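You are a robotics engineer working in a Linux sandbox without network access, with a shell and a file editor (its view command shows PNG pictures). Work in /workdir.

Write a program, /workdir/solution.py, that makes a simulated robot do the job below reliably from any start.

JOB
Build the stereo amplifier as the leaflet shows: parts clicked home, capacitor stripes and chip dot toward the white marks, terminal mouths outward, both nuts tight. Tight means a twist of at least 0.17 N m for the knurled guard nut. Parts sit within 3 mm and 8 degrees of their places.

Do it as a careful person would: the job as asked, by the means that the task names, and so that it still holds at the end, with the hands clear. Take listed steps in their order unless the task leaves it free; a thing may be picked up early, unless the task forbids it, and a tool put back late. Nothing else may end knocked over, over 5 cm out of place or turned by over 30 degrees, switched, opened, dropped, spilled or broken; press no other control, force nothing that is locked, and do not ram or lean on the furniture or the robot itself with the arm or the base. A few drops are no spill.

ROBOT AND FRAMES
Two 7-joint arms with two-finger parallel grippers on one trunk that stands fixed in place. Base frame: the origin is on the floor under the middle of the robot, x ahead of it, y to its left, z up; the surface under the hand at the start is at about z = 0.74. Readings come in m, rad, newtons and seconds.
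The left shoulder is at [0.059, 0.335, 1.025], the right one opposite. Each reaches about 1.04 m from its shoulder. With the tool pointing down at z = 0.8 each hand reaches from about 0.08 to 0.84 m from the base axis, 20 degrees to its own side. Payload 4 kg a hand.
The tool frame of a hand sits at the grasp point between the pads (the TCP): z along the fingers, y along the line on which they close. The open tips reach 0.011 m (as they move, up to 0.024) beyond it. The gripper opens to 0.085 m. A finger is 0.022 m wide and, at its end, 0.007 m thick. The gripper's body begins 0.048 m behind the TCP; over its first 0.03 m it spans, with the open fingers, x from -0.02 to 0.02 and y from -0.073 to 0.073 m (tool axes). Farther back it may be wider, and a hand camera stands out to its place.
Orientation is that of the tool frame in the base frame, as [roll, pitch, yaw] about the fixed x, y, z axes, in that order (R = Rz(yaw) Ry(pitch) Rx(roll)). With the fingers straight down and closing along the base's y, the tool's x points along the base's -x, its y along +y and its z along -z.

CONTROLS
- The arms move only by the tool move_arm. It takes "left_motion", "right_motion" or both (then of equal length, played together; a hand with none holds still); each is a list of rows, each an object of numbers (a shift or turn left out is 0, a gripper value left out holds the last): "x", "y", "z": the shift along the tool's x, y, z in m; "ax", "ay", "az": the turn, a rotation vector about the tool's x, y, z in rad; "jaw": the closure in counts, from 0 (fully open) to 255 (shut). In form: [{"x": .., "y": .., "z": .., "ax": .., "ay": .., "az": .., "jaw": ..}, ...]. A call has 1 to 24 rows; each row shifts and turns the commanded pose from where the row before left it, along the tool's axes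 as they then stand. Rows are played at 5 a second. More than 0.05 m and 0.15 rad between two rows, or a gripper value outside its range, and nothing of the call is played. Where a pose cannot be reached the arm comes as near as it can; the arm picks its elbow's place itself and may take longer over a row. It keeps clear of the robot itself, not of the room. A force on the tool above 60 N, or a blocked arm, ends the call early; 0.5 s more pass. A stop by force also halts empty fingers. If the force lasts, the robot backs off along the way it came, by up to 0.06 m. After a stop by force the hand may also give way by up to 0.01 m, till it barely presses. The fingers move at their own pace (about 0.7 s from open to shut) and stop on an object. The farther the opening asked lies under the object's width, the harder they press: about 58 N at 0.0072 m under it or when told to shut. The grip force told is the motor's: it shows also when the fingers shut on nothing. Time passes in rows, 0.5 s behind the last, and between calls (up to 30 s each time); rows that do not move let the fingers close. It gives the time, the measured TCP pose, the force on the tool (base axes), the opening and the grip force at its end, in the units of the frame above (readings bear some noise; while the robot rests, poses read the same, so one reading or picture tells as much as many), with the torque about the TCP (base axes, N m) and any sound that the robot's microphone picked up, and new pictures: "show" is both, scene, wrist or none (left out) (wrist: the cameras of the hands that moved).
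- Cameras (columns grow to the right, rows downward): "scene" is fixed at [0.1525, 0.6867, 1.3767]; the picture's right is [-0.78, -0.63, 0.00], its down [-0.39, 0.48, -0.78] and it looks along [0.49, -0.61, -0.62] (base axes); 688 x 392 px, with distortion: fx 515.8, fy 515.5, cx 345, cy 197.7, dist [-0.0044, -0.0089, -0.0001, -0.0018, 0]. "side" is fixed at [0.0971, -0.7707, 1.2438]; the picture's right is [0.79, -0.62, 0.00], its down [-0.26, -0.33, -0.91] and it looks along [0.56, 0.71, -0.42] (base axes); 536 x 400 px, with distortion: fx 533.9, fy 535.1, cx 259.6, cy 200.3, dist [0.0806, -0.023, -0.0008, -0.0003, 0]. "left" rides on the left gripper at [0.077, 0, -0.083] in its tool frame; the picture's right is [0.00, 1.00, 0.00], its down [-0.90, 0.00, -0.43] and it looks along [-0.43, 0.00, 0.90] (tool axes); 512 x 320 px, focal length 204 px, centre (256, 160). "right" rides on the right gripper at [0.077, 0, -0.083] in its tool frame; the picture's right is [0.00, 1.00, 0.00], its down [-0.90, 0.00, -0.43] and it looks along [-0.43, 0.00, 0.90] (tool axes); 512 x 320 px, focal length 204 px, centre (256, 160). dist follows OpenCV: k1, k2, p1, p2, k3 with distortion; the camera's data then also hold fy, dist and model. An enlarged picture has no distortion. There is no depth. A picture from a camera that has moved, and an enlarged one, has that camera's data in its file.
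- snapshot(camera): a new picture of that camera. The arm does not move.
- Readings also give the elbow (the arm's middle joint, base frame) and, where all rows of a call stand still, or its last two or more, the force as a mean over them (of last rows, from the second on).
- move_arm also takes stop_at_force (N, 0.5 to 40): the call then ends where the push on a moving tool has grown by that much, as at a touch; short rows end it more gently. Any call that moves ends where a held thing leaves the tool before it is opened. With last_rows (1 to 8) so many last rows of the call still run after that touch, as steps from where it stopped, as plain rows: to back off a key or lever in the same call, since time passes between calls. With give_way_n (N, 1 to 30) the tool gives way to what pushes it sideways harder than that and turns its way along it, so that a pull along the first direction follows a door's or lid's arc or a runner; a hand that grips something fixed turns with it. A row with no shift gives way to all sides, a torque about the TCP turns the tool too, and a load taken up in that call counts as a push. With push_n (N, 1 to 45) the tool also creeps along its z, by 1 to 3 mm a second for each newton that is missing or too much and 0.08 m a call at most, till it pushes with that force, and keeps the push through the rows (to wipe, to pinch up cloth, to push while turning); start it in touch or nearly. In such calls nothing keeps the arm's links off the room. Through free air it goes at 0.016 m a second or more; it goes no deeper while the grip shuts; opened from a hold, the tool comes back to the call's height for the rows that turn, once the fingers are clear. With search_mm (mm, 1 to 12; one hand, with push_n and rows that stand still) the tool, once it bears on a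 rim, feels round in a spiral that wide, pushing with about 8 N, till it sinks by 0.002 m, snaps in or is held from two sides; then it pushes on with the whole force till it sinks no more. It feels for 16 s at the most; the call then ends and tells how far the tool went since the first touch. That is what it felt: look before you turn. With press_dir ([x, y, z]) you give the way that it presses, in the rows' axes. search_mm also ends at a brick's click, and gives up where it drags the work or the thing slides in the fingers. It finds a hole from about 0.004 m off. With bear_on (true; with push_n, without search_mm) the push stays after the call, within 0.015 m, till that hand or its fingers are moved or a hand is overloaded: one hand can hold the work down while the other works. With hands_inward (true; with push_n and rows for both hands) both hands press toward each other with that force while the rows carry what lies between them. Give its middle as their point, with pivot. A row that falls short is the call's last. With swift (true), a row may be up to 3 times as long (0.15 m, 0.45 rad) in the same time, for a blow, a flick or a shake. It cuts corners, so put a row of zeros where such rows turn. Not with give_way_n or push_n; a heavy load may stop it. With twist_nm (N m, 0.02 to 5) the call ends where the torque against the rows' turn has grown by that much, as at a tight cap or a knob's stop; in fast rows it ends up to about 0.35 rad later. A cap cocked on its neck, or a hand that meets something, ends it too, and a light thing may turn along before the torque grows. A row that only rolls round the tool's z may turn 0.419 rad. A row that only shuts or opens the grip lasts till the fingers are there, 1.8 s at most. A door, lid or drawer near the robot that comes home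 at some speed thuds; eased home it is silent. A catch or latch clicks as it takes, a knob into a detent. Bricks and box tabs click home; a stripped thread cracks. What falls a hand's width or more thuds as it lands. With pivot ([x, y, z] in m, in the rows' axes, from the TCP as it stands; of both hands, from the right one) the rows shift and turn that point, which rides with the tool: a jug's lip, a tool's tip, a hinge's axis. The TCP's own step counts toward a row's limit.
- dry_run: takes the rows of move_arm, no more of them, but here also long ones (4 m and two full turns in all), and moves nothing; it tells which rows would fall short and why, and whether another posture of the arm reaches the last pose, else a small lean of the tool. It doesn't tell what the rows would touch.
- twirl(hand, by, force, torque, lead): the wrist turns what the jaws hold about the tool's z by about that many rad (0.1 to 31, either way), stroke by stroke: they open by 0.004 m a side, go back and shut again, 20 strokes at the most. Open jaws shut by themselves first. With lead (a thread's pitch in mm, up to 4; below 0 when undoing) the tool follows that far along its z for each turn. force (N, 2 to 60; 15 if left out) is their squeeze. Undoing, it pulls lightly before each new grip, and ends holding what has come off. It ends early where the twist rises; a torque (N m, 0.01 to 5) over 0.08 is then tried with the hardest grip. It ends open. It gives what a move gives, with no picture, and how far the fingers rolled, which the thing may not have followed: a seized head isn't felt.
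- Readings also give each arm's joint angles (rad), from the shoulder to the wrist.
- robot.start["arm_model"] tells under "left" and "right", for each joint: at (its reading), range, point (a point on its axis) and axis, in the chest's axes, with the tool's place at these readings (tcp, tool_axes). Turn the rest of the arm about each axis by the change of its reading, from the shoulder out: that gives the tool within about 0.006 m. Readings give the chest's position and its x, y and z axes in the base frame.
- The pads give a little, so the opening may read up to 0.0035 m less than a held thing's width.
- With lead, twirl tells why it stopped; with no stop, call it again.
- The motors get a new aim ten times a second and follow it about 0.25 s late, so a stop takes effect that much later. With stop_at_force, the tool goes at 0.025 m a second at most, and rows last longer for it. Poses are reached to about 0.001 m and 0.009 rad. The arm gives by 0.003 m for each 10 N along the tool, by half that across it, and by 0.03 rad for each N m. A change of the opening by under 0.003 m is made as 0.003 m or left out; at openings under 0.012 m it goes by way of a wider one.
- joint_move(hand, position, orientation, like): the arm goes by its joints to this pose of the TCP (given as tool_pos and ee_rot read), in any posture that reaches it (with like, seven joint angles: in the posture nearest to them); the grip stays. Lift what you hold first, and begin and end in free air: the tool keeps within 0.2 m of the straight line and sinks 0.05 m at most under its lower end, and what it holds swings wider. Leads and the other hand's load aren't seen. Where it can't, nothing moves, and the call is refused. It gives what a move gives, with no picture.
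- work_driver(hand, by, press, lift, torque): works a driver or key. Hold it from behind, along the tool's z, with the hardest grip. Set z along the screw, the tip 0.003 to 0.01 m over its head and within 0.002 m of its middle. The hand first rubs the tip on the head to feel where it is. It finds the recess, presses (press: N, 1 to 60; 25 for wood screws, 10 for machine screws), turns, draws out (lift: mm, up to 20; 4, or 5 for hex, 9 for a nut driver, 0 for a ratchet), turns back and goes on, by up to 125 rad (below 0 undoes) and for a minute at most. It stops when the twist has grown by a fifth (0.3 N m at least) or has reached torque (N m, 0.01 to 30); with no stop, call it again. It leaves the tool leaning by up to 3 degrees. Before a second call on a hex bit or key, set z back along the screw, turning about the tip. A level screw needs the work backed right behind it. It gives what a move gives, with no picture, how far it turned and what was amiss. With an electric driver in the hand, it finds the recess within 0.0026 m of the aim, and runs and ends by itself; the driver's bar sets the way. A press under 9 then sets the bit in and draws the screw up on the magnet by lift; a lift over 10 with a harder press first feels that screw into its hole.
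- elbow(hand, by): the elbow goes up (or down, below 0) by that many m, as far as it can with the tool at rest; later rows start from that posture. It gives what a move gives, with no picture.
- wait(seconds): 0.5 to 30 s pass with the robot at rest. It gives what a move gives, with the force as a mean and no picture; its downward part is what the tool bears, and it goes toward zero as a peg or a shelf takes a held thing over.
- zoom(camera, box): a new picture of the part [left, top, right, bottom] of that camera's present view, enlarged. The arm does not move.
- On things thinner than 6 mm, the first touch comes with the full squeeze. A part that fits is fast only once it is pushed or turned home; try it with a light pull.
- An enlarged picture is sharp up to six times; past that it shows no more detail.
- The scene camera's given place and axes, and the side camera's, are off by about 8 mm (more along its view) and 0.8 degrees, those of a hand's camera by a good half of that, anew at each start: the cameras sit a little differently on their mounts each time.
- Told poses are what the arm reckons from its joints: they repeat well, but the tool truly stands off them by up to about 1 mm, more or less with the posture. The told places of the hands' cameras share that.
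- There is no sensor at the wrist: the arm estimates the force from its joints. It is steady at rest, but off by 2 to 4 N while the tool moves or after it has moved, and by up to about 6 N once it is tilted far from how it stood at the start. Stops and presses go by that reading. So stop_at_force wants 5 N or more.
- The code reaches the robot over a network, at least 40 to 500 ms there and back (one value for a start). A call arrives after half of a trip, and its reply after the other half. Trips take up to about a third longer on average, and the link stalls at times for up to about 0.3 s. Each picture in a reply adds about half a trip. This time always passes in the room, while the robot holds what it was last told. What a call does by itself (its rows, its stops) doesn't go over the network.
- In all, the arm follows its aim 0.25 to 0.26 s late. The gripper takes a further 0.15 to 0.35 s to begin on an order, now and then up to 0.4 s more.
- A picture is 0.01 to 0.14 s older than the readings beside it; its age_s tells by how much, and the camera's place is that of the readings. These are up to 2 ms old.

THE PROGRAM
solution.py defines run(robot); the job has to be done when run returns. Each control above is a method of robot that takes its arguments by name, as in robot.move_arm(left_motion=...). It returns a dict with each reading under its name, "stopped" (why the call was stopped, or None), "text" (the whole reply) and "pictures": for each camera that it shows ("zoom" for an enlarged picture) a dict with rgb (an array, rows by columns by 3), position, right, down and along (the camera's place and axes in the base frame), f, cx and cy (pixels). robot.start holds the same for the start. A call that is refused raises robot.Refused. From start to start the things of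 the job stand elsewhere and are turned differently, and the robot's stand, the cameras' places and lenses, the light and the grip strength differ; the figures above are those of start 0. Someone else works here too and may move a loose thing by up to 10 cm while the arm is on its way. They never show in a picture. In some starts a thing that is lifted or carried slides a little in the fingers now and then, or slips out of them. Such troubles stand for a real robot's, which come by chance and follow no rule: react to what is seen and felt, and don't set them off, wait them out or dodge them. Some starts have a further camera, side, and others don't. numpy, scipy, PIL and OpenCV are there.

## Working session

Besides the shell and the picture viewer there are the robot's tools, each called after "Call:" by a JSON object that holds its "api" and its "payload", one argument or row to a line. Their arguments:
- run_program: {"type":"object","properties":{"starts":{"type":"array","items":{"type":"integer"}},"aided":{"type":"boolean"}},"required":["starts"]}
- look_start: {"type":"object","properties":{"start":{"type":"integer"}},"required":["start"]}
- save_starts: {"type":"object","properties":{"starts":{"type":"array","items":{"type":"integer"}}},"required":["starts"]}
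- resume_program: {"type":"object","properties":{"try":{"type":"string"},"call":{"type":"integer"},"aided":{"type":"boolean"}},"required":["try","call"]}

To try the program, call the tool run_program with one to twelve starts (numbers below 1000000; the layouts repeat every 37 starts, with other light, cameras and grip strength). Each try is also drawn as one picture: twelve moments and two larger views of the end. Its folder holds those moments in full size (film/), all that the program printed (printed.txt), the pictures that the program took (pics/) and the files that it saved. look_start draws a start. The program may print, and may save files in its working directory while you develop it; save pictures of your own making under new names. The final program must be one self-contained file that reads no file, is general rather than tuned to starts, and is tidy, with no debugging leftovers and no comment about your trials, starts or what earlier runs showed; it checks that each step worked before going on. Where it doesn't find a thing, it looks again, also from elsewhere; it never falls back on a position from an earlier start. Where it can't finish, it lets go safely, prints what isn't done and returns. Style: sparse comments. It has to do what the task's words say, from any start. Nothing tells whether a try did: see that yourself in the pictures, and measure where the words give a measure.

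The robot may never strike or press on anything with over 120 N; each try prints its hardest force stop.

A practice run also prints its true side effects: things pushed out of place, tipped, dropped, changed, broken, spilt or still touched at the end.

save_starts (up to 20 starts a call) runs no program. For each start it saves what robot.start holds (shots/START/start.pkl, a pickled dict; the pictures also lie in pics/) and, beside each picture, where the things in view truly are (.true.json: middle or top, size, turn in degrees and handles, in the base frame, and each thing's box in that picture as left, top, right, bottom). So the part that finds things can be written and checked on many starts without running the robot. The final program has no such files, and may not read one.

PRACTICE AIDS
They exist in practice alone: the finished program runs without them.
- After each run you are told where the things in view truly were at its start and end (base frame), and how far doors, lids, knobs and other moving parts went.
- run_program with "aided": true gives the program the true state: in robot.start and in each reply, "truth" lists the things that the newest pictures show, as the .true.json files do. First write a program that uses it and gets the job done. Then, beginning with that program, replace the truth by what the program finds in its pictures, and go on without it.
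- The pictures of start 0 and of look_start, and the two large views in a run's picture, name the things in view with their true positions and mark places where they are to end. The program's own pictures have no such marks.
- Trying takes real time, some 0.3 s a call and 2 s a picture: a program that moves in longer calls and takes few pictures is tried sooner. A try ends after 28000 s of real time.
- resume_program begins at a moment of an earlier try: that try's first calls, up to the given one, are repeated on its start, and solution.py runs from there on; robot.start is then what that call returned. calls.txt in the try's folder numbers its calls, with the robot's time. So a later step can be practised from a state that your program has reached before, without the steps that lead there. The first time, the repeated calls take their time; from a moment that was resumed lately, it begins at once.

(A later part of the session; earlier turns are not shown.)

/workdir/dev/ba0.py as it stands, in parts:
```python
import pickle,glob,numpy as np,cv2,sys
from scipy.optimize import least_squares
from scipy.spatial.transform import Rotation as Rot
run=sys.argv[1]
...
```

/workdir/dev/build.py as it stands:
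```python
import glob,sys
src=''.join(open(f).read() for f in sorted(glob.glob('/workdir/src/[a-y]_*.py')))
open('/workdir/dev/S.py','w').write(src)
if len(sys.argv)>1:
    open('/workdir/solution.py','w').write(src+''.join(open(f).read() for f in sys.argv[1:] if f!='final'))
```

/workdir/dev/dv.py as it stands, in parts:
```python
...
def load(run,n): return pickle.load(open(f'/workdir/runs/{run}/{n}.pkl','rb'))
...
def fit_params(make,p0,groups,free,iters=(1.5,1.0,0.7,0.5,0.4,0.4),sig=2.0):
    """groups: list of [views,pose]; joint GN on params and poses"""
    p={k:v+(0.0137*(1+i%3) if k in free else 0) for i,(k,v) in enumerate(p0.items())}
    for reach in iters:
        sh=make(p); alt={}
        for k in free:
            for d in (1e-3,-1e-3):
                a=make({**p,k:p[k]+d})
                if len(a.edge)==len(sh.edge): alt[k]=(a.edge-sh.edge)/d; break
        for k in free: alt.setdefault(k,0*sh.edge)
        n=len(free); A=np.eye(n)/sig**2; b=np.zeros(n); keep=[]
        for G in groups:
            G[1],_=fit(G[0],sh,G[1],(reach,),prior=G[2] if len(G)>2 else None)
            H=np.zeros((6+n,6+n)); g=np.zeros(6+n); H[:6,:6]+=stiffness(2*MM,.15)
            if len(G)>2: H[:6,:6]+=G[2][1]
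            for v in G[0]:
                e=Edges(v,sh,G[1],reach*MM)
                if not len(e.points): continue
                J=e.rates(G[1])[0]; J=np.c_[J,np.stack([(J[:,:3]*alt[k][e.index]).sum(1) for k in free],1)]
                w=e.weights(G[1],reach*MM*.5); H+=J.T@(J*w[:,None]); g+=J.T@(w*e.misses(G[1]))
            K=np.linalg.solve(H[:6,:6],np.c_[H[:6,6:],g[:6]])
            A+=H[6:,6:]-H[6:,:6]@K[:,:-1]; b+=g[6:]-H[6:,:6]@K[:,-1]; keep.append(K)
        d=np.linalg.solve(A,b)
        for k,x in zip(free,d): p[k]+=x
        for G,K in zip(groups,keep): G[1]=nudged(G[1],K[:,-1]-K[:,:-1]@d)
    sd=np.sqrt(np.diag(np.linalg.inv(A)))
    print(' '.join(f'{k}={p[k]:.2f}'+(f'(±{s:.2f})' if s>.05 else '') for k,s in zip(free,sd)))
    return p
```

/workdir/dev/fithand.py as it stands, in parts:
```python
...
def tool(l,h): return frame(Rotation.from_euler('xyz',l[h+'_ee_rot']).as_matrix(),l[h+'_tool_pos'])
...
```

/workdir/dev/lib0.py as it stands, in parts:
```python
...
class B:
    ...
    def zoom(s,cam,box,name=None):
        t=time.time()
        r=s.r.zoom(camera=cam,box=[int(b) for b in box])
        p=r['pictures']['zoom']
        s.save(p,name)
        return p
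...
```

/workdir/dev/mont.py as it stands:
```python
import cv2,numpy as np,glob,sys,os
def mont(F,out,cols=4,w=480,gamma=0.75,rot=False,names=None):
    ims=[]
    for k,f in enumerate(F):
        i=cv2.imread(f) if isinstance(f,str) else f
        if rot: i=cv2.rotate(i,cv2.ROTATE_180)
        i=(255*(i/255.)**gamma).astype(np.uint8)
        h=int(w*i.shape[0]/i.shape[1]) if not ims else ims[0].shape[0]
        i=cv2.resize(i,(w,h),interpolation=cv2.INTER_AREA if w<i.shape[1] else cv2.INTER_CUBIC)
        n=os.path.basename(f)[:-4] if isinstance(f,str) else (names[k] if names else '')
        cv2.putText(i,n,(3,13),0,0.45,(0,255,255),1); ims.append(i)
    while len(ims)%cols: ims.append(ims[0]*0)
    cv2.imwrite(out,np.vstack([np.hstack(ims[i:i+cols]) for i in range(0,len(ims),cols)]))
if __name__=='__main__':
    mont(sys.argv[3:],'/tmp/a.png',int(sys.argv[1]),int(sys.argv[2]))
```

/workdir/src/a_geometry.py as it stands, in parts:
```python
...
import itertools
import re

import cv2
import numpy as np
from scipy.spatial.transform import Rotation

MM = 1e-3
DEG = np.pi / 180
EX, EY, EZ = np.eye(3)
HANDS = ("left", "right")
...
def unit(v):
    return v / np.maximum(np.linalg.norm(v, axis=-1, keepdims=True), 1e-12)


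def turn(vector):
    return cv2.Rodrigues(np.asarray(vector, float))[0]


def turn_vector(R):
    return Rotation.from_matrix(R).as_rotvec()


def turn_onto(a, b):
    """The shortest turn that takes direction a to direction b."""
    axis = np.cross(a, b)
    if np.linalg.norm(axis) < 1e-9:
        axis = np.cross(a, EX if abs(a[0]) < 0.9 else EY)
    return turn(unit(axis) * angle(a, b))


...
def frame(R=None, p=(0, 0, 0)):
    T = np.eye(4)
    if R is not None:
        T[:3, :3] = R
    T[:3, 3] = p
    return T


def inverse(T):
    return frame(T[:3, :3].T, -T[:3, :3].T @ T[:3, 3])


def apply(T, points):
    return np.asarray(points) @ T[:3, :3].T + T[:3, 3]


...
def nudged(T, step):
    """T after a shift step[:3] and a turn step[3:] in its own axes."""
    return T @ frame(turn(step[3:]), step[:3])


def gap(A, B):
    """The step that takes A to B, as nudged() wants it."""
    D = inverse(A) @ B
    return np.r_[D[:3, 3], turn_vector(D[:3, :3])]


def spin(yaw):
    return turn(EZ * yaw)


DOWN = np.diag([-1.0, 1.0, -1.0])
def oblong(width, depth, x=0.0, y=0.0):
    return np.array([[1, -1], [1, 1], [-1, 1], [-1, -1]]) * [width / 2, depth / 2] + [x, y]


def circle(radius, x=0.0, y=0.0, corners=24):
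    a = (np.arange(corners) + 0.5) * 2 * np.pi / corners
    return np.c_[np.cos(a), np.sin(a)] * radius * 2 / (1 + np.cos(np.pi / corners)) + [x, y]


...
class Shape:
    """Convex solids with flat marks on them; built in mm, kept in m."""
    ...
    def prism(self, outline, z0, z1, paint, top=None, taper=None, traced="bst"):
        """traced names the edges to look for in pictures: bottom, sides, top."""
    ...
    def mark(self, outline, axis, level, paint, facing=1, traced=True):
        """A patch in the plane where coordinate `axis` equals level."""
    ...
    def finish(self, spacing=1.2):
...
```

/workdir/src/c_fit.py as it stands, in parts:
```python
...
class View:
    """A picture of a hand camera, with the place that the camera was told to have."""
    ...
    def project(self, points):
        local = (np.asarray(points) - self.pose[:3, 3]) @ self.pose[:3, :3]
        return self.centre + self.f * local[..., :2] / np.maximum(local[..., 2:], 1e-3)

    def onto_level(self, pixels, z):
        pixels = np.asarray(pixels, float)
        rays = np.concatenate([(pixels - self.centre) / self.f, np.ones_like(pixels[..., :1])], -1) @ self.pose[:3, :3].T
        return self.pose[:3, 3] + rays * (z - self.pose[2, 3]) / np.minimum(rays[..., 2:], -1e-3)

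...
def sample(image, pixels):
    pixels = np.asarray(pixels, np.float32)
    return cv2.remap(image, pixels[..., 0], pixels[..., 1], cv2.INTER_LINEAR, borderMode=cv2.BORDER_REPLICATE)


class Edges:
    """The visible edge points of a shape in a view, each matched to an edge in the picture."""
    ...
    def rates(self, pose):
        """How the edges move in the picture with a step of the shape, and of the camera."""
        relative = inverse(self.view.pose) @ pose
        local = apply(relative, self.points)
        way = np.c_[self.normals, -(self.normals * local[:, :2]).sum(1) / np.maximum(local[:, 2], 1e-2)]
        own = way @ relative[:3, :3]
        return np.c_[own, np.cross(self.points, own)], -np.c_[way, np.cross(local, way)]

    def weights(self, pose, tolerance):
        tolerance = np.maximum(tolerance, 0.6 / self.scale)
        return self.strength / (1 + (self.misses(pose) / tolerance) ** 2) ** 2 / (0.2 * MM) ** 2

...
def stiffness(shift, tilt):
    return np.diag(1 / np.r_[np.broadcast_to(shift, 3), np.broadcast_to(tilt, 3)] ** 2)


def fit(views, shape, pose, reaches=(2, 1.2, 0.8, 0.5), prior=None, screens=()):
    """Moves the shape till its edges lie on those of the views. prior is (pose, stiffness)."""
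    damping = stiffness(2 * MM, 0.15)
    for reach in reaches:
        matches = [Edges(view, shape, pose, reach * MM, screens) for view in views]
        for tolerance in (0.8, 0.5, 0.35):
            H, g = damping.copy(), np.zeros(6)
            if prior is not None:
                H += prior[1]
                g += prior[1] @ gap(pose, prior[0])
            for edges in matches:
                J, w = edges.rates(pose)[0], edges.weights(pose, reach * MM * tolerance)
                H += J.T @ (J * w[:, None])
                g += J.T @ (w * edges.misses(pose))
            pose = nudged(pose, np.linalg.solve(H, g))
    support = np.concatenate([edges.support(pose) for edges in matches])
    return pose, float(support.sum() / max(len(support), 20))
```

```bash
cd /workdir/src; cat > b_shapes.py <<'EOF'


# ---------------------------------------------------------------- the hand

SHUT, WIDE = 0.0, 0.085
FINGER = 11 * MM
CAMERA = frame(np.array([[0, -0.9028, -0.43], [1, 0, 0], [0, -0.43, 0.9028]]), [0.077, 0, -0.083])


def tip_depth(opening):
    """How far the finger tips reach beyond the TCP."""
    return np.sqrt(0.05715 ** 2 - (opening / 2 - 0.006) ** 2) - 0.03285


def hand_boxes(opening):
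    """Low and high corners of boxes round the hand's half on the +y side; the pad comes first."""
    t, h = tip_depth(opening) / MM, opening / 2 / MM
    boxes = np.array([
        (-11, h, t - 38, 11, h + 7.2, t), (-8, h + 7, t - 38, 8, h + 13, t - 7),
        (-19.5, h - 2, t - 52, 19.5, h + 19, t - 37), (-14, h + 10, t - 62, 14, h + 31, t - 42),
        (-20, -1, -95, 20, max(62, h + 31), t - 60), (-38, -1, -160, 38, 43, -88),
        (-45, -1, -330, 45, 45, -150), (70, -1, -114, 108, 17, -76), (38, -1, -125, 80, 8, -92),
        (-60, -1, -122, -38, 18, -80), (38, -1, -185, 88, 47, -142)]) * MM
    return boxes[:, :3], boxes[:, 3:]


def hand_screen(opening):
    """What of the hand can get before its own camera."""
    shape = Shape()
    for low, high in list(zip(*hand_boxes(opening)))[:5]:
        (x, y, _), (width, depth, _) = (low + high) / 2 / MM, (high - low) / MM
        for side in (1, -1):
            shape.prism(oblong(width, depth, x, side * y), low[2] / MM, high[2] / MM, "black", traced="")
    return shape


def pad_shape(opening):
    """The pads' light front faces and far edges, on which a hand camera is calibrated."""
    shape, t, h = Shape(), tip_depth(opening) / MM, opening / 2 / MM
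    for side in (1, -1):
        shape.mark(oblong(5.05, 34, side * (h + 4.0), t - 20.2), 0, 11, "grey")
        shape.lines.append((*np.array([[-11, side * h, t - 5], [-11, side * h, t - 36]]) * MM, EX, EX, False))
    shape.corners.append(np.zeros((1, 3)))
    return shape.finish(1.0)


# ---------------------------------------------------------------- the kit, in mm from the middle of the board's face

BOARD_SIZE = 150, 216
TABLE, MAT = -28 * MM, -20 * MM
POSTS, POST_TOP = ((48, 97), (48, -97)), 59
PINS, PIN_TOP = ((48, 22), (48, -22)), 26
SHAFTS, SHAFT_TOP = ((-50, 75), (-50, 25), (-50, -31)), 17
SOCKETS = (
    (48, 61, 28.1, 28.1, 5.8), (48, -61, 28.1, 28.1, 5.8), (48, 0, 21.2, 25.1, 5.8),
    (0, 43, 22.1, 22.1, 5.8), (0, -41, 22.1, 22.1, 5.8), (0, 1, 20.7, 24.0, 5.8),
    (0, -89.4, 25.5, 19.7, 5.8), (-50, -89.4, 25.5, 19.7, 5.8), (0, 85, 10.5, 24.1, 10))


def board_shape():
    shape = Shape().prism(oblong(*BOARD_SIZE), -1.6, 0, "blue", traced="t")
    for x, y, width, depth, height in SOCKETS:
        shape.prism(oblong(width, depth, x, y), 0, height, "black")
    for x, y in ((31, 61), (31, -61), (34.5, 0)):
        shape.mark(oblong(4.6, 12.5, x, y), 2, 0.3, "white")
    for k in range(17):
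        shape.mark(oblong(2.2, 3.4, -30.2, 85.1 - 8.52 * k), 2, 0.6, "white")
    for x, y in SHAFTS:
        shape.prism(oblong(12.7, 11.7, x, y), 0, 5.6, "silver", traced="t")
        shape.prism(circle(3, x, y, 12), 5.6, SHAFT_TOP, "silver", traced="s")
    for spots, radius, top in ((POSTS, 2.2, POST_TOP), (PINS, 1.5, PIN_TOP)):
        for x, y in spots:
            shape.prism(circle(radius, x, y, 12), 0, top, "silver", traced="s")
    return shape.finish(1.5)


BOARD = board_shape()
BOARD_RIM = Shape().prism(oblong(*BOARD_SIZE), -1.6, 0, "blue", traced="t").finish(2.5)
EOF
python3 - <<'EOF'
s=open('c_fit.py').read()
s=s[:s.index('def fit(views')]+'''Fit = namedtuple("Fit", "pose support information")


def fit(views, shape, pose, reaches=(2, 1.2, 0.8, 0.5), prior=None, screens=()):
    """Moves the shape till its edges lie on those of the views. prior is (pose, stiffness)."""
    damping = stiffness(2 * MM, 0.15)
    for reach in reaches:
        matches = [Edges(view, shape, pose, reach * MM, screens) for view in views]
        for tolerance in (0.8, 0.5, 0.35):
            H, g = damping.copy(), np.zeros(6)
            if prior is not None:
                H += prior[1]
                g += prior[1] @ gap(pose, prior[0])
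            for edges in matches:
                J, misses = edges.rates(pose), edges.misses(pose)
                w = edges.weights(misses, reach * MM * tolerance)
                H += J.T @ (J * w[:, None])
                g += J.T @ (w * misses)
            pose = nudged(pose, np.linalg.solve(H, g))
    support = np.concatenate([edges.support(pose) for edges in matches])
    return Fit(pose, float(support.sum() / max(len(support), 20)), H)
'''
s=s.replace('''with a step of the shape, and of the camera."""''','''with a step of the shape."""''').replace("return np.c_[own, np.cross(self.points, own)], -np.c_[way, np.cross(local, way)]","return np.c_[own, np.cross(self.points, own)]")
s=s.replace("def weights(self, pose, tolerance)","def weights(self, misses, tolerance)").replace("(1 + (self.misses(pose) / tolerance) ** 2) ** 2 / (0.2","(1 + (misses / tolerance) ** 2) ** 2 / (0.2")
open('c_fit.py','w').write(s)
s=open('a_geometry.py').read()
s=s.replace("import re\n","from collections import namedtuple\n").replace("from scipy.spatial.transform","from scipy.optimize import least_squares\nfrom scipy.spatial.transform")
open('a_geometry.py','w').write(s)
s=open('../dev/dv.py').read()
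s=s.replace("G[1],_=fit(G[0],sh,G[1],(reach,),prior=G[2] if len(G)>2 else None)","G[1]=fit(G[0],sh,G[1],(reach,),prior=G[2] if len(G)>2 else None).pose").replace("e.rates(G[1])[0]","e.rates(G[1])").replace("e.weights(G[1],","e.weights(e.misses(G[1]),")
open('../dev/dv.py','w').write(s)
EOF
cat > e_arm.py <<'EOF'


# ---------------------------------------------------------------- the arms

class Trouble(Exception):
    """A step didn't work out; the caller looks again and tries anew."""


def lean_and_yaw(R):
    lean = turn_onto(-EZ, R[:, 2])
    flat = lean.T @ R @ DOWN
    return turn_vector(lean), np.arctan2(flat[1, 0], flat[0, 0])


def wrapped(a):
    return (a + np.pi) % (2 * np.pi) - np.pi


def line(A, B, yaw_change=None, step=0.04):
    """Poses from A to B, near enough to each other to be played as rows."""
    (lean0, yaw0), (lean1, yaw1) = lean_and_yaw(A[:3, :3]), lean_and_yaw(B[:3, :3])
    change = wrapped(yaw1 - yaw0) if yaw_change is None else yaw_change
    shift = B[:3, 3] - A[:3, 3]
    turning = np.hypot(abs(change) * 1.25 + 1e-9, np.linalg.norm(lean1 - lean0)) if lean0 @ lean0 + lean1 @ lean1 < 0.01 \
        else abs(change) + np.linalg.norm(lean1 - lean0)
    count = int(max(np.linalg.norm(shift) / step, turning / 0.14)) + 1
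    return [frame(turn(lean0 + (lean1 - lean0) * t) @ spin(yaw0 + change * t) @ DOWN, A[:3, 3] + shift * t)
            for t in np.arange(1, count + 1) / count]


class Arm:
    """One arm, with its poses in the frame on which both arms agree."""
    UPPER, FORE, WRIST, SWIVEL = 0.421, 0.314, 0.3095, 0.45

    def __init__(self, robot, hand):
        self.robot, self.hand = robot, hand
        self.side = 1 if hand == "left" else -1
        start = robot.start
        self.shoulder = np.array(start["chest position"]) + np.array(start["arm_model"][hand]["point"][1])
        self.agreed, self.mount = np.eye(4), np.eye(4)
        self.note(start)
        self.aim = self.tool
        self.camera = inverse(self.tool) @ View(start["pictures"][hand]).told
        lens = start["pictures"][hand]
        self.f, self.centre = lens["f"], np.array([lens["cx"], lens["cy"]])
        self.size = np.array(lens["rgb"].shape[1::-1])
        self.asked = WIDE

    def note(self, reply):
        hand = self.hand
        self.reply = reply
        told = frame(Rotation.from_euler("xyz", reply[hand + "_ee_rot"]).as_matrix(), reply[hand + "_tool_pos"])
        self.tool = self.agreed @ told
        self.opening = reply[hand + "_gripper_width"]
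        self.joints = np.array(reply[hand + "_joint angles"])
        self.elbow = np.array(reply[hand + "_elbow"])
        self.force = np.array(reply.get(hand + "_mean force", reply[hand + "_force"]))
        return reply

    def agree(self, correction):
        self.agreed = correction @ self.agreed
        self.tool, self.aim = correction @ self.tool, correction @ self.aim

    def elbow_circle(self, wrist):
        span = wrist - self.shoulder
        distance = np.linalg.norm(span, axis=-1)
        u = span / distance[..., None]
        up = unit(EZ - u * u[..., 2:])
        cos = np.clip((self.UPPER ** 2 + distance ** 2 - self.FORE ** 2) / (2 * self.UPPER * distance), -1, 1)
        return distance, u * cos[..., None], up, self.side * np.cross(up, u), np.sqrt(1 - cos ** 2)[..., None]

    def swivel(self):
        _, _, up, out, _ = self.elbow_circle(self.tool[:3, 3] - self.WRIST * self.tool[:3, 2])
        return np.arctan2((self.elbow - self.shoulder) @ out, (self.elbow - self.shoulder) @ up)

    def posture(self, T, swivel=SWIVEL):
        """Stretch, wrist bend, wrist roll and forearm heading for tool poses, from a plain model of the arm."""
        y, z = T[..., :3, 1], T[..., :3, 2]
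        wrist = T[..., :3, 3] - self.WRIST * z
        distance, forward, up, out, sin = self.elbow_circle(wrist)
        fore = unit(wrist - self.shoulder - self.UPPER * (forward + sin * (np.cos(swivel) * up + np.sin(swivel) * out)))
        hinge = unit(np.cross(fore, z))
        roll = wrapped(np.pi + self.side * np.arctan2((np.cross(hinge, y) * z).sum(-1), (hinge * y).sum(-1)))
        return distance, np.arccos(np.clip((fore * z).sum(-1), -1, 1)), roll

    def strain(self, T):
        """0 for a pose that is easy to take, 1 and more for one that is likely out of reach."""
        distance, bend, roll = self.posture(T)
        wrist = T[..., :3, 3] - self.WRIST * T[..., :3, 2]
        return np.max([0 * distance, (distance - 0.67) / 0.058, (0.40 - distance) / 0.08, (bend - 1.7) / 0.27,
                       (0.5 - bend) / 0.25, (np.abs(roll) - 2.5) / 0.42, (0.26 - wrist[..., 0]) / 0.08], 0)

    def rows(self, poses, start=None):
        rows, before = [], self.aim if start is None else start
        for pose in poses:
            rows.append(dict(zip(("x", "y", "z", "ax", "ay", "az"), map(float, gap(before, pose)))))
            before = pose
        return rows

    def reaches(self, poses):
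        """Whether the arm can follow the poses from where it is."""
        poses = poses[::-1][::len(poses) // 24 + 1][::-1]
        try:
            return "fall short" not in self.robot.dry_run(**{self.hand + "_motion": self.rows(poses)})["text"]
        except self.robot.Refused:
            return False

    def play(self, poses, opening=None, **options):
        """Follows the poses; gives the last reply, early if a call was stopped."""
        for first in range(0, len(poses), 24):
            part = poses[first:first + 24]
            rows = self.rows(part)
            if opening is not None and first == 0:
                self.asked = float(np.clip(opening, SHUT, WIDE))
                rows[0]["jaw"] = int(round(np.interp(self.asked, [0, 0.0088, 0.0285, 0.0525, 0.085], [255, 230, 170, 100, 0])))
            reply = self.note(self.robot.move_arm(**{self.hand + "_motion": rows}, **options))
            self.aim = part[-1]
            if reply["stopped"] or "out of reach" in reply["text"]:
                self.aim = self.tool
                break
        return reply

    def follow(self, poses, opening=None):
        reply = self.play(poses, opening)
        if reply["stopped"] or np.linalg.norm(self.tool[:3, 3] - poses[-1][:3, 3]) > 0.01:
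            self.aim = self.tool
            raise Trouble(f"the {self.hand} hand didn't get where it should: {reply['stopped']}")

    def grip(self, opening):
        return self.play([self.aim], opening)

    def rest(self, seconds=0.5):
        return self.note(self.robot.wait(seconds=seconds))

    def photo(self, point=None, width=None):
        """An enlarged picture, about `width` wide at the point; the whole picture without one."""
        if point is None:
            picture = self.robot.snapshot(camera=self.hand)["pictures"][self.hand]
        else:
            local = apply(inverse(self.tool @ self.camera @ self.mount), point)
            wide = int(np.clip(self.f * width / local[2], 88, self.size[0])) // 8 * 8
            box = np.array([wide, wide * self.size[1] // self.size[0]])
            corner = np.clip(self.centre + self.f * local[:2] / local[2] - box / 2, 0, self.size - box).astype(int)
            picture = self.robot.zoom(camera=self.hand, box=[*map(int, corner), *map(int, corner + box)])["pictures"]["zoom"]
        view = View(picture, self.hand, self.opening)
        view.told = self.agreed @ view.told
        return self.placed(view)

    def placed(self, view):
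        view.pose = view.told @ self.mount
        view.tool = view.told @ inverse(self.camera)
        view.screens = [(hand_screen(view.opening), view.tool)]
        return view
EOF
cat > ../dev/t_survey.py <<'EOF'

import pickle,time
def blue_mask(rgb):
    r,g,b=np.moveaxis(cv2.GaussianBlur(rgb,(0,0),1).astype(float)+4,2,0)
    return ((b>1.35*r)&(b>1.17*g)).astype(np.uint8)
def rough_board(view,z):
    m=cv2.morphologyEx(blue_mask(view.rgb),cv2.MORPH_OPEN,np.ones((3,3),np.uint8))
    cs,_=cv2.findContours(m,cv2.RETR_EXTERNAL,cv2.CHAIN_APPROX_NONE)
    c=max(cs,key=cv2.contourArea)[:,0]
    (x,y),(w,h),a=cv2.minAreaRect(view.onto_level(c,z)[:,:2].astype(np.float32))
    if w>h: w,h,a=h,w,a+90
    a=(a+90)%180-90
    print('rough',x,y,w,h,a)
    return frame(spin(a*DEG),[x,y,z])
def go(arm,T,up=0.93):
    A=arm.aim; 
    for k in (0,1):
        yaw0,yaw1=lean_and_yaw(A[:3,:3])[1],lean_and_yaw(T[:3,:3])[1]
        ch=wrapped(yaw1-yaw0); want=-arm.side*(arm.posture(T)[2]-arm.joints[6])
        opts=sorted([ch,ch-2*np.pi*np.sign(ch)],key=lambda c:abs(c-want))
        P=line(A,T,opts[k])
        if arm.reaches(P): break
        print('  no reach',k)
    arm.follow(P); arm.rest()
    d,b,r=arm.posture(T,arm.swivel())
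    print(arm.hand,T[:3,3].round(2),'swivel %.2f'%arm.swivel(),'bend %.2f/%.2f roll %.2f/%.2f nominal %.2f'%(b,arm.joints[5],r,arm.joints[6],arm.posture(T)[2]),'strain %.2f'%arm.strain(T))
def save(v,n):
    v._slopes=None; s=v.screens; v.screens=[]; pickle.dump(v.__dict__,open(n+'.pkl','wb')); v.screens=s
def calibrate(arm,board):
    arm.grip(0.04); arm.rest()
    fv=arm.photo(apply(arm.tool,[0,0,0.003]),0.095); fv.screens=[]; save(fv,f'fin_{arm.hand}')
    pads=pad_shape(arm.opening); t=time.time()
    starts=[fv.tool@frame(p=arm.camera[:3,:3]@d*MM) for d in itertools.product((-8,-4,0,4,8),(-8,-4,0,4,8),(-10,0,10))]
    fs=sorted((fit([fv],pads,s,(3,2,1),(s,stiffness(1,0.002))) for s in starts),key=lambda f:-f.support)
    f=fit([fv],pads,fs[0].pose,(1,.6,.5),(fs[0].pose,stiffness(1,0.002)))
    print('fingers',f.support,gap(fv.tool,f.pose)[:3]*1e3,time.time()-t)
    arm.mount=frame(p=-arm.camera[:3,:3].T@gap(fv.tool,f.pose)[:3])
    arm.grip(WIDE)
    seen=[]
    for yaw,lean in ((0.0,0),(1.57,0),(3.0,0)):
        R=spin(arm.side*yaw)@DOWN
        T=frame(R,board[:3,3]-R@[0.035,0,0.135])
        for l in np.arange(0,0.6,0.1):
            T=frame(turn(np.cross(unit((board[:3,3]-arm.shoulder)*[1,1,0]),EZ)*l)@R); T[:3,3]=board[:3,3]-T[:3,:3]@[0.035,0,0.135]
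            if arm.posture(T)[0]<0.71: break
        go(arm,T)
        v=arm.photo(board[:3,3],0.30); save(v,f'cal_{arm.hand}_{len(seen)}')
        if not seen: board=rough_board(v,board[2,3])
        b=fit([v],BOARD_RIM,board,(8,5,3),(board,stiffness(5*MM,0.01))); b=fit([v],BOARD,b.pose,(2.5,1.5,1,.6))
        print('board',b.support,b.pose[:3,3]*1e3,turn_vector(b.pose[:3,:3])/DEG); seen.append((v,b)); board=b.pose
    def res(x):
        X=nudged(np.eye(4),x[:6]); Bd=nudged(board,x[6:])
        out=[gap(Bd,v.told@X@inverse(v.pose)@b.pose)/np.r_[[0.7*MM]*3,[0.002]*3] for v,b in seen]
        out.append(gap(fv.tool,fv.told@X@inverse(fv.pose)@f.pose)[:3]/(0.1*MM))
        out.append(Bd[:2,2]/0.002)
        return np.concatenate(out)
    r=least_squares(res,np.r_[arm.mount[:3,3],np.zeros(9)],x_scale=1e-3)
    arm.mount=nudged(np.eye(4),r.x[:6]); board=nudged(board,r.x[6:])
    print('mount',r.x[:3]*1e3,r.x[3:6]/DEG,'board',board[:3,3]*1e3,turn_vector(board[:3,:3])/DEG,'res',r.fun.round(1))
    return board
def run(robot):
    np.set_printoptions(precision=2,suppress=True,linewidth=200)
    arms=[Arm(robot,h) for h in HANDS]
    vs=[View(robot.start['pictures'][h]) for h in HANDS]
    board=rough_board(max(vs,key=lambda v:blue_mask(v.rgb).sum()),0.768)
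    board=frame(p=board[:3,3])
    park=lambda a:frame(spin(a.side*1.2)@DOWN,[0.33,a.side*0.55,1.0])
    go(arms[1],park(arms[1])); n=0; boards=[]
    for a in arms:
        b=calibrate(a,board); boards.append(b)
        if a.side<0: a.agree(boards[0]@inverse(b))
        c=boards[0][:3,3]
        for i,dy in enumerate((0.16,0.44) if a.side>0 else (-0.06,-0.34)):
            for x,l in [(0.36,0),(0.53,0),(0.68,0),(0.70,0.3)][::1 if i==0 else -1]:
                y=c[1]+dy
                R=turn(EY*-l)@spin(a.side*0.0)@DOWN
                best=None
                for l2 in (0,0.15,0.3,0.45):
                  for yaw in (0,0.3,0.6,0.9):
                    R=turn(np.cross(unit((np.array([x,y,0])-a.shoulder)*[1,1,0]),EZ)*(l+l2))@spin(a.side*yaw)@DOWN
                    T=frame(R,np.array([x,y,1.03])-R@a.camera[:3,3])
                    s=max(a.strain(T)-0.6,0)*3+yaw+l2
                    if best is None or s<best[0]: best=s,T
                go(a,best[1])
                v=a.photo(np.array([x+0.05+l*0.45,y,0.745]),0.42); save(v,f'sv_{n:02d}'); n+=1
        go(a,park(a))
    pickle.dump(boards,open('boards.pkl','wb'))
EOF
cd ../dev; python3 build.py t_survey.py
```

```text
(no output)
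```

Call:
{"api": "run_program", "payload": {
  "starts": [3,36]
}}

```text
start 3: the program ran to its end; ended at 129 s after 107 calls; force stops 0; side effects: none; picture: runs/007_start3/film.png
truly, at the start (base frame, m): amplifier chassis middle [0.571, 0.15, 0.787], turned -90.0 degrees; spacer sleeve middle [0.531, -0.275, 0.761], turned -121.0 degrees; spacer sleeve middle [0.681, -0.013, 0.769], turned 143.0 degrees; heat sink middle [0.624, 0.575, 0.751], turned 3.0 degrees; guard plate middle [0.706, 0.15, 0.762], turned -90.0 degrees; amplifier chip middle [0.556, 0.504, 0.754], turned -163.0 degrees; relay middle [0.566, 0.409, 0.756], turned 170.0 degrees; blade fuse middle [0.397, 0.363, 0.743], turned -15.0 degrees; smoothing capacitor middle [0.469, 0.35, 0.757], turned 147.0 degrees; output choke middle [0.67, 0.343, 0.755], turned -70.0 degrees; terminal block middle [0.711, -0.143, 0.755], turned 150.0 degrees; small tone knob middle [0.414, -0.204, 0.748], turned 4.0 degrees; knurled guard nut middle [0.665, -0.138, 0.754], turned -72.0 degrees; smoothing capacitor middle [0.72, 0.483, 0.759], turned 151.0 degrees; output choke middle [0.688, 0.585, 0.747], turned 153.0 degrees; terminal block middle [0.806, -0.098, 0.747], turned 44.0 degrees
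truly, at the end (base frame, m): amplifier chassis middle [0.571, 0.15, 0.787], turned -90.0 degrees; spacer sleeve middle [0.531, -0.275, 0.761], turned -121.0 degrees; spacer sleeve middle [0.681, -0.013, 0.769], turned 143.0 degrees; heat sink middle [0.624, 0.575, 0.751], turned 3.0 degrees; guard plate middle [0.706, 0.15, 0.762], turned -90.0 degrees; amplifier chip middle [0.556, 0.504, 0.754], turned -163.0 degrees; relay middle [0.566, 0.409, 0.756], turned 170.0 degrees; blade fuse middle [0.397, 0.363, 0.743], turned -15.0 degrees; smoothing capacitor middle [0.469, 0.35, 0.757], turned 147.0 degrees; output choke middle [0.67, 0.343, 0.755], turned -70.0 degrees; terminal block middle [0.711, -0.143, 0.755], turned 150.0 degrees; small tone knob middle [0.414, -0.204, 0.748], turned 4.0 degrees; knurled guard nut middle [0.665, -0.138, 0.754], turned -72.0 degrees; smoothing capacitor middle [0.72, 0.483, 0.759], turned 151.0 degrees; output choke middle [0.688, 0.585, 0.747], turned 153.0 degrees; small tone knob middle [0.617, -0.305, 0.748], turned 96.0 degrees
-0.  -0.4  0.2]
left [0.44 0.26 0.95] swivel 1.31 bend 1.60/1.58 roll 1.91/1.92 nominal 2.51 strain 0.03
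left [0.61 0.26 0.95] swivel 1.36 bend 1.73/1.71 roll 2.29/2.31 nominal 2.72 strain 0.51
left [0.77 0.29 0.96] swivel 1.37 bend 1.68/1.67 roll 2.42/2.44 nominal 2.63 strain 0.49
left [0.79 0.29 0.97] swivel 1.37 bend 1.54/1.52 roll 2.37/2.39 nominal 2.60 strain 0.26
left [0.79 0.6  0.99] swivel 1.37 bend 1.40/1.38 roll 2.47/2.48 nominal 2.70 strain 0.48
left [0.76 0.6  0.97] swivel 1.38 bend 1.55/1.54 roll 2.56/2.58 nominal 2.76 strain 0.61
left [0.59 0.59 0.95] swivel 1.35 bend 1.75/1.73 roll 2.38/2.39 nominal 2.74 strain 0.57
left [0.42 0.59 0.95] swivel 1.37 bend 1.68/1.65 roll 2.20/2.21 nominal 2.76 strain 0.62
left [0.33 0.55 1.  ] swivel 1.20 bend 1.60/1.58 roll 1.64/1.65 nominal 2.21 strain 0.00
fingers 0.9527501939676768 [-6.77  1.74  2.67] 0.3013455867767334
right [0.61 0.1  0.9 ] swivel 0.34 bend 1.37/1.35 roll 2.34/2.35 nominal 2.30 strain 0.37
rough 0.575963020324707 0.10938537865877151 0.1442890167236328 0.24241195619106293 0.2903861999511719
board 0.8115194986158522 [572.17 105.89 766.9 ] [ 0.02 -0.59 -0.26]
right [0.57 0.07 0.9 ] swivel 0.09 bend 1.39/1.39 roll 0.86/0.88 nominal 0.70 strain 0.15
board 0.4531331994210028 [571.26 107.46 767.36] [0.84 0.09 0.17]
right [0.54 0.1  0.9 ] swivel -0.17 bend 1.38/1.37 roll -0.52/-0.50 nominal -0.81 strain 0.05
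board 0.778520733916538 [570.01 104.59 766.38] [-0.05  0.75 -0.16]
mount [ 0.16 -4.47 -5.49] [ 0.25 -0.62  1.11] board [571.33 106.3  767.04] [ 0.3   0.1  -1.35] res [ 0.3  0.5  0.1 -2.3 -3.3 -1.5  0.6  2.5  0.7  6.9  0.6  2.2 -1.  -3.  -0.7 -2.   3.6 -0.7 -0.1 -0.6 -0.   0.9 -2.6]
right [0.44 0.04 0.95] swivel 0.34 bend 1.24/1.23 roll 2.10/2.10 nominal 2.02 strain 0.00
right [0.61 0.04 0.95] swivel 0.44 bend 1.60/1.57 roll 2.39/2.39 nominal 2.39 strain 0.58
right [0.77 0.02 0.97] swivel 0.37 bend 1.09/1.07 roll 1.96/1.97 nominal 1.93 strain 0.45
right [0.81 0.06 1.01] swivel 0.41 bend 0.71/0.69 roll 2.41/2.41 nominal 2.39 strain 0.06
right [ 0.8  -0.23  0.99] swivel 0.40 bend 1.01/0.99 roll 2.78/2.78 nominal 2.75 strain 0.60
right [ 0.76 -0.26  0.96] swivel 0.41 bend 1.45/1.41 roll 2.60/2.60 nominal 2.59 strain 0.58
right [ 0.61 -0.24  0.95] swivel 0.37 bend 1.29/1.26 roll 2.70/2.71 nominal 2.66 strain 0.37
right [ 0.44 -0.24  0.95] swivel 0.24 bend 1.02/1.01 roll 2.62/2.62 nominal 2.42 strain 0.00
right [ 0.33 -0.55  1.  ] swivel 0.04 bend 1.14/1.13 roll 2.57/2.59 nominal 2.18 strain 0.00

start 36: the program ran to its end; ended at 104 s after 107 calls; force stops 0; side effects: none; picture: runs/007_start36/film.png
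truly, at the start (base frame, m): amplifier chassis middle [0.621, -0.1, 0.787], turned -90.0 degrees; spacer sleeve middle [0.519, -0.521, 0.761], turned 98.0 degrees; spacer sleeve middle [0.68, -0.332, 0.769], turned 53.0 degrees; heat sink middle [0.85, 0.242, 0.751], turned -60.0 degrees; guard plate middle [0.756, -0.1, 0.762], turned -90.0 degrees; amplifier chip middle [0.807, 0.164, 0.75], turned 135.0 degrees; relay middle [0.669, 0.119, 0.756], turned -117.0 degrees; blade fuse middle [0.488, 0.078, 0.743], turned -159.0 degrees; smoothing capacitor middle [0.739, 0.314, 0.751], turned -91.0 degrees; output choke middle [0.528, 0.117, 0.755], turned -115.0 degrees; terminal block middle [0.79, -0.42, 0.755], turned -22.0 degrees; small tone knob middle [0.433, -0.244, 0.748], turned 89.0 degrees; knurled guard nut middle [0.671, -0.286, 0.754], turned -25.0 degrees; smoothing capacitor middle [0.719, 0.179, 0.759], turned -162.0 degrees; output choke middle [0.733, 0.094, 0.755], turned -67.0 degrees; terminal block middle [0.569, -0.396, 0.755], turned 138.0 degrees
truly, at the end (base frame, m): amplifier chassis middle [0.621, -0.1, 0.787], turned -90.0 degrees; spacer sleeve middle [0.519, -0.521, 0.761], turned 98.0 degrees; spacer sleeve middle [0.68, -0.332, 0.769], turned 53.0 degrees; heat sink middle [0.85, 0.242, 0.751], turned -60.0 degrees; guard plate middle [0.756, -0.1, 0.762], turned -90.0 degrees; amplifier chip middle [0.807, 0.164, 0.75], turned 135.0 degrees; relay middle [0.669, 0.119, 0.756], turned -117.0 degrees; blade fuse middle [0.488, 0.078, 0.743], turned -159.0 degrees; smoothing capacitor middle [0.739, 0.314, 0.751], turned -91.0 degrees; output choke middle [0.528, 0.117, 0.755], turned -115.0 degrees; terminal block middle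 [0.79, -0.42, 0.755], turned -22.0 degrees; small tone knob middle [0.433, -0.244, 0.748], turned 89.0 degrees; knurled guard nut middle [0.671, -0.286, 0.754], turned -25.0 degrees; smoothing capacitor middle [0.719, 0.179, 0.759], turned -162.0 degrees; output choke middle [0.733, 0.094, 0.755], turned -67.0 degrees; terminal block middle [0.569, -0.396, 0.755], turned 138.0 degrees
vel 0.34 bend 1.18/1.17 roll 2.15/2.18 nominal 2.07 strain 0.00
left [0.61 0.01 0.95] swivel 0.44 bend 1.49/1.48 roll 2.41/2.43 nominal 2.41 strain 0.08
left [0.78 0.   0.99] swivel 0.48 bend 1.16/1.14 roll 2.55/2.57 nominal 2.56 strain 0.57
left [ 0.81 -0.    1.  ] swivel 0.46 bend 0.93/0.92 roll 2.51/2.54 nominal 2.51 strain 0.26
left [0.79 0.32 0.97] swivel 0.43 bend 1.25/1.25 roll 2.64/2.66 nominal 2.63 strain 0.31
left [0.76 0.32 0.96] swivel 0.44 bend 1.44/1.45 roll 2.67/2.69 nominal 2.66 strain 0.52
left [0.61 0.29 0.95] swivel 0.41 bend 1.28/1.28 roll 2.78/2.81 nominal 2.75 strain 0.61
left [0.44 0.29 0.95] swivel 0.26 bend 1.02/1.02 roll 2.75/2.78 nominal 2.57 strain 0.16
left [0.33 0.55 1.  ] swivel 0.07 bend 1.14/1.14 roll 2.55/2.58 nominal 2.18 strain 0.00
fingers 0.9821426284028483 [ 1.36  0.64 -1.19] 0.385728120803833
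right [ 0.65 -0.15  0.9 ] swivel 0.88 bend 1.49/1.47 roll 2.41/2.42 nominal 2.60 strain 0.23
rough 0.6212683320045471 -0.1453172266483307 0.15058846771717072 0.2419370859861374 -0.05667877197265625
board 0.8417168781421775 [ 620.76 -145.98  767.56] [-0.17  0.24  0.04]
right [ 0.62 -0.18  0.9 ] swivel 0.59 bend 1.30/1.28 roll 0.93/0.95 nominal 1.01 strain 0.00
board 0.7827218109015756 [ 622.24 -145.67  767.15] [ 0.18 -0.04  0.05]
right [ 0.59 -0.15  0.9 ] swivel 0.30 bend 1.17/1.16 roll -0.42/-0.39 nominal -0.51 strain 0.00
board 0.7922150450521399 [ 622.55 -146.98  767.37] [ 0.12 -0.39  0.05]
mount [-2.56  0.21  1.86] [-0.3   0.67 -1.18] board [ 621.61 -146.46  767.18] [-0.06 -0.07  1.4 ] res [-0.2 -0.   0.3 -0.2  0.1 -0.  -0.   0.1 -0.3 -0.7 -0.5 -0.   0.2 -0.1  0.   0.4 -0.3  0.  -0.1 -0.  -0.  -0.6  0.5]
right [ 0.44 -0.2   0.95] swivel 0.80 bend 1.26/1.26 roll 2.09/2.15 nominal 2.37 strain 0.00
right [ 0.61 -0.2   0.95] swivel 0.93 bend 1.51/1.49 roll 2.37/2.41 nominal 2.62 strain 0.28
right [ 0.78 -0.2   0.97] swivel 1.01 bend 1.40/1.39 roll 2.60/2.64 nominal 2.77 strain 0.65
right [ 0.8  -0.2   0.99] swivel 0.98 bend 1.23/1.21 roll 2.54/2.58 nominal 2.73 strain 0.55
right [ 0.81 -0.52  1.  ] swivel 0.94 bend 1.04/1.02 roll 2.52/2.59 nominal 2.74 strain 0.57
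right [ 0.76 -0.53  0.97] swivel 0.98 bend 1.39/1.40 roll 2.47/2.54 nominal 2.64 strain 0.32
right [ 0.59 -0.53  0.95] swivel 0.92 bend 1.51/1.51 roll 2.36/2.43 nominal 2.60 strain 0.25
right [ 0.46 -0.5   0.98] swivel 0.75 bend 0.94/0.92 roll 2.50/2.58 nominal 2.73 strain 0.55
right [ 0.33 -0.55  1.  ] swivel 0.64 bend 1.28/1.29 roll 2.02/2.09 nominal 2.18 strain 0.00
```

```bash
cd /workdir/dev; cat >> dv.py <<'EOF'
def lview(path):
    v=View.__new__(View); v.__dict__.update(pickle.load(open(path,'rb')))
    v.screens=[(hand_screen(v.opening),v.tool)]; v._slopes=None
    return v
def mosaic(views,x0,x1,y0,y1,z=0.742,s=1400):
    j,i=np.meshgrid(np.arange(int((y1-y0)*s)),np.arange(int((x1-x0)*s)))
    X=np.stack([x1-(i+.5)/s,y1-(j+.5)/s,0*i+z],-1); out=np.zeros(X.shape,np.uint8); best=np.full(i.shape,9.)
    for v in views:
        p=v.project(X); ok=((p>0)&(p<v.size-1)).all(-1); d=np.linalg.norm(X[...,:2]-v.pose[:2,3],axis=-1); ok&=d<best
        out[ok]=sample(v.rgb,p)[ok]; best[ok]=d[ok]
    return out[...,::-1]
EOF
python3 - <<'EOF'
from dv import *
from mont import mont
exec(open('t_survey.py').read())
ims=[]
for r in ('007_start3','007_start36'):
    v=lview(f'../runs/{r}/cal_right_0.pkl'); im=v.rgb[...,::-1].copy(); ims+=[im,blue_mask(v.rgb)[...,None].repeat(3,2)*255]
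mont(ims,'/tmp/b.png',4,400)
V=[lview(f) for f in sorted(glob.glob('../runs/007_start36/sv_*.pkl'))]
B=load('007_start36','boards')[0]
m=mosaic(V,0.24,1.04,B[1,3]-0.55,B[1,3]+0.6,0.748)
m=(255*(m/255)**.8).astype(np.uint8).copy()
for k in range(-550,600,50): u=int((0.6-k*1e-3)*1400); cv2.line(m,(u,0),(u,10),(0,0,255)); cv2.putText(m,str(k),(u-14,22),0,.4,(0,255,255))
for k in range(-350,450,50): u=int((1.04-B[0,3]-k*1e-3)*1400); cv2.line(m,(0,u),(10,u),(0,0,255)); cv2.putText(m,str(k),(12,u+4),0,.4,(0,255,255))
cv2.imwrite('/tmp/a.png',np.vstack([m[:,:1600],cv2.imread('/tmp/b.png')]))
EOF
grep -e mount -e rough -e finger ../runs/007_start3/printed.txt | cut -c1-150; head -4 ../runs/007_start3/printed.txt
```

```text
rough 0.5804999470710754 0.10778120160102844 0.14901936054229736 0.2233038991689682 0.14021191000938416
fingers 0.9722007083031118 [-1.01  1.45 -1.31] 0.32779574394226074
rough 0.5751968622207642 0.10455135256052017 0.14362891018390656 0.24148516356945038 0.08768299967050552
mount [-0.51 -1.33  0.68] [ 0.09 -0.37  0.4 ] board [570.99 104.74 767.14] [-0.02 -0.04 -0.46] res [ 0.6 -0.1  0.1  0.2  0.8  0.1  0.2  0.3 -0.3  0.5 
fingers 0.9527501939676768 [-6.77  1.74  2.67] 0.3013455867767334
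rough 0.575963020324707 0.10938537865877151 0.1442890167236328 0.24241195619106293 0.2903861999511719
mount [ 0.16 -4.47 -5.49] [ 0.25 -0.62  1.11] board [571.33 106.3  767.04] [ 0.3   0.1  -1.35] res [ 0.3  0.5  0.1 -2.3 -3.3 -1.5  0.6  2.5  0.7  6.9 
rough 0.5804999470710754 0.10778120160102844 0.14901936054229736 0.2233038991689682 0.14021191000938416
right [ 0.33 -0.55  1.  ] swivel -0.01 bend 1.14/1.14 roll 2.62/2.64 nominal 2.18 strain 0.00
fingers 0.9722007083031118 [-1.01  1.45 -1.31] 0.32779574394226074
left [0.62 0.11 0.9 ] swivel 0.86 bend 1.43/1.42 roll 2.27/2.29 nominal 2.48 strain 0.00
```

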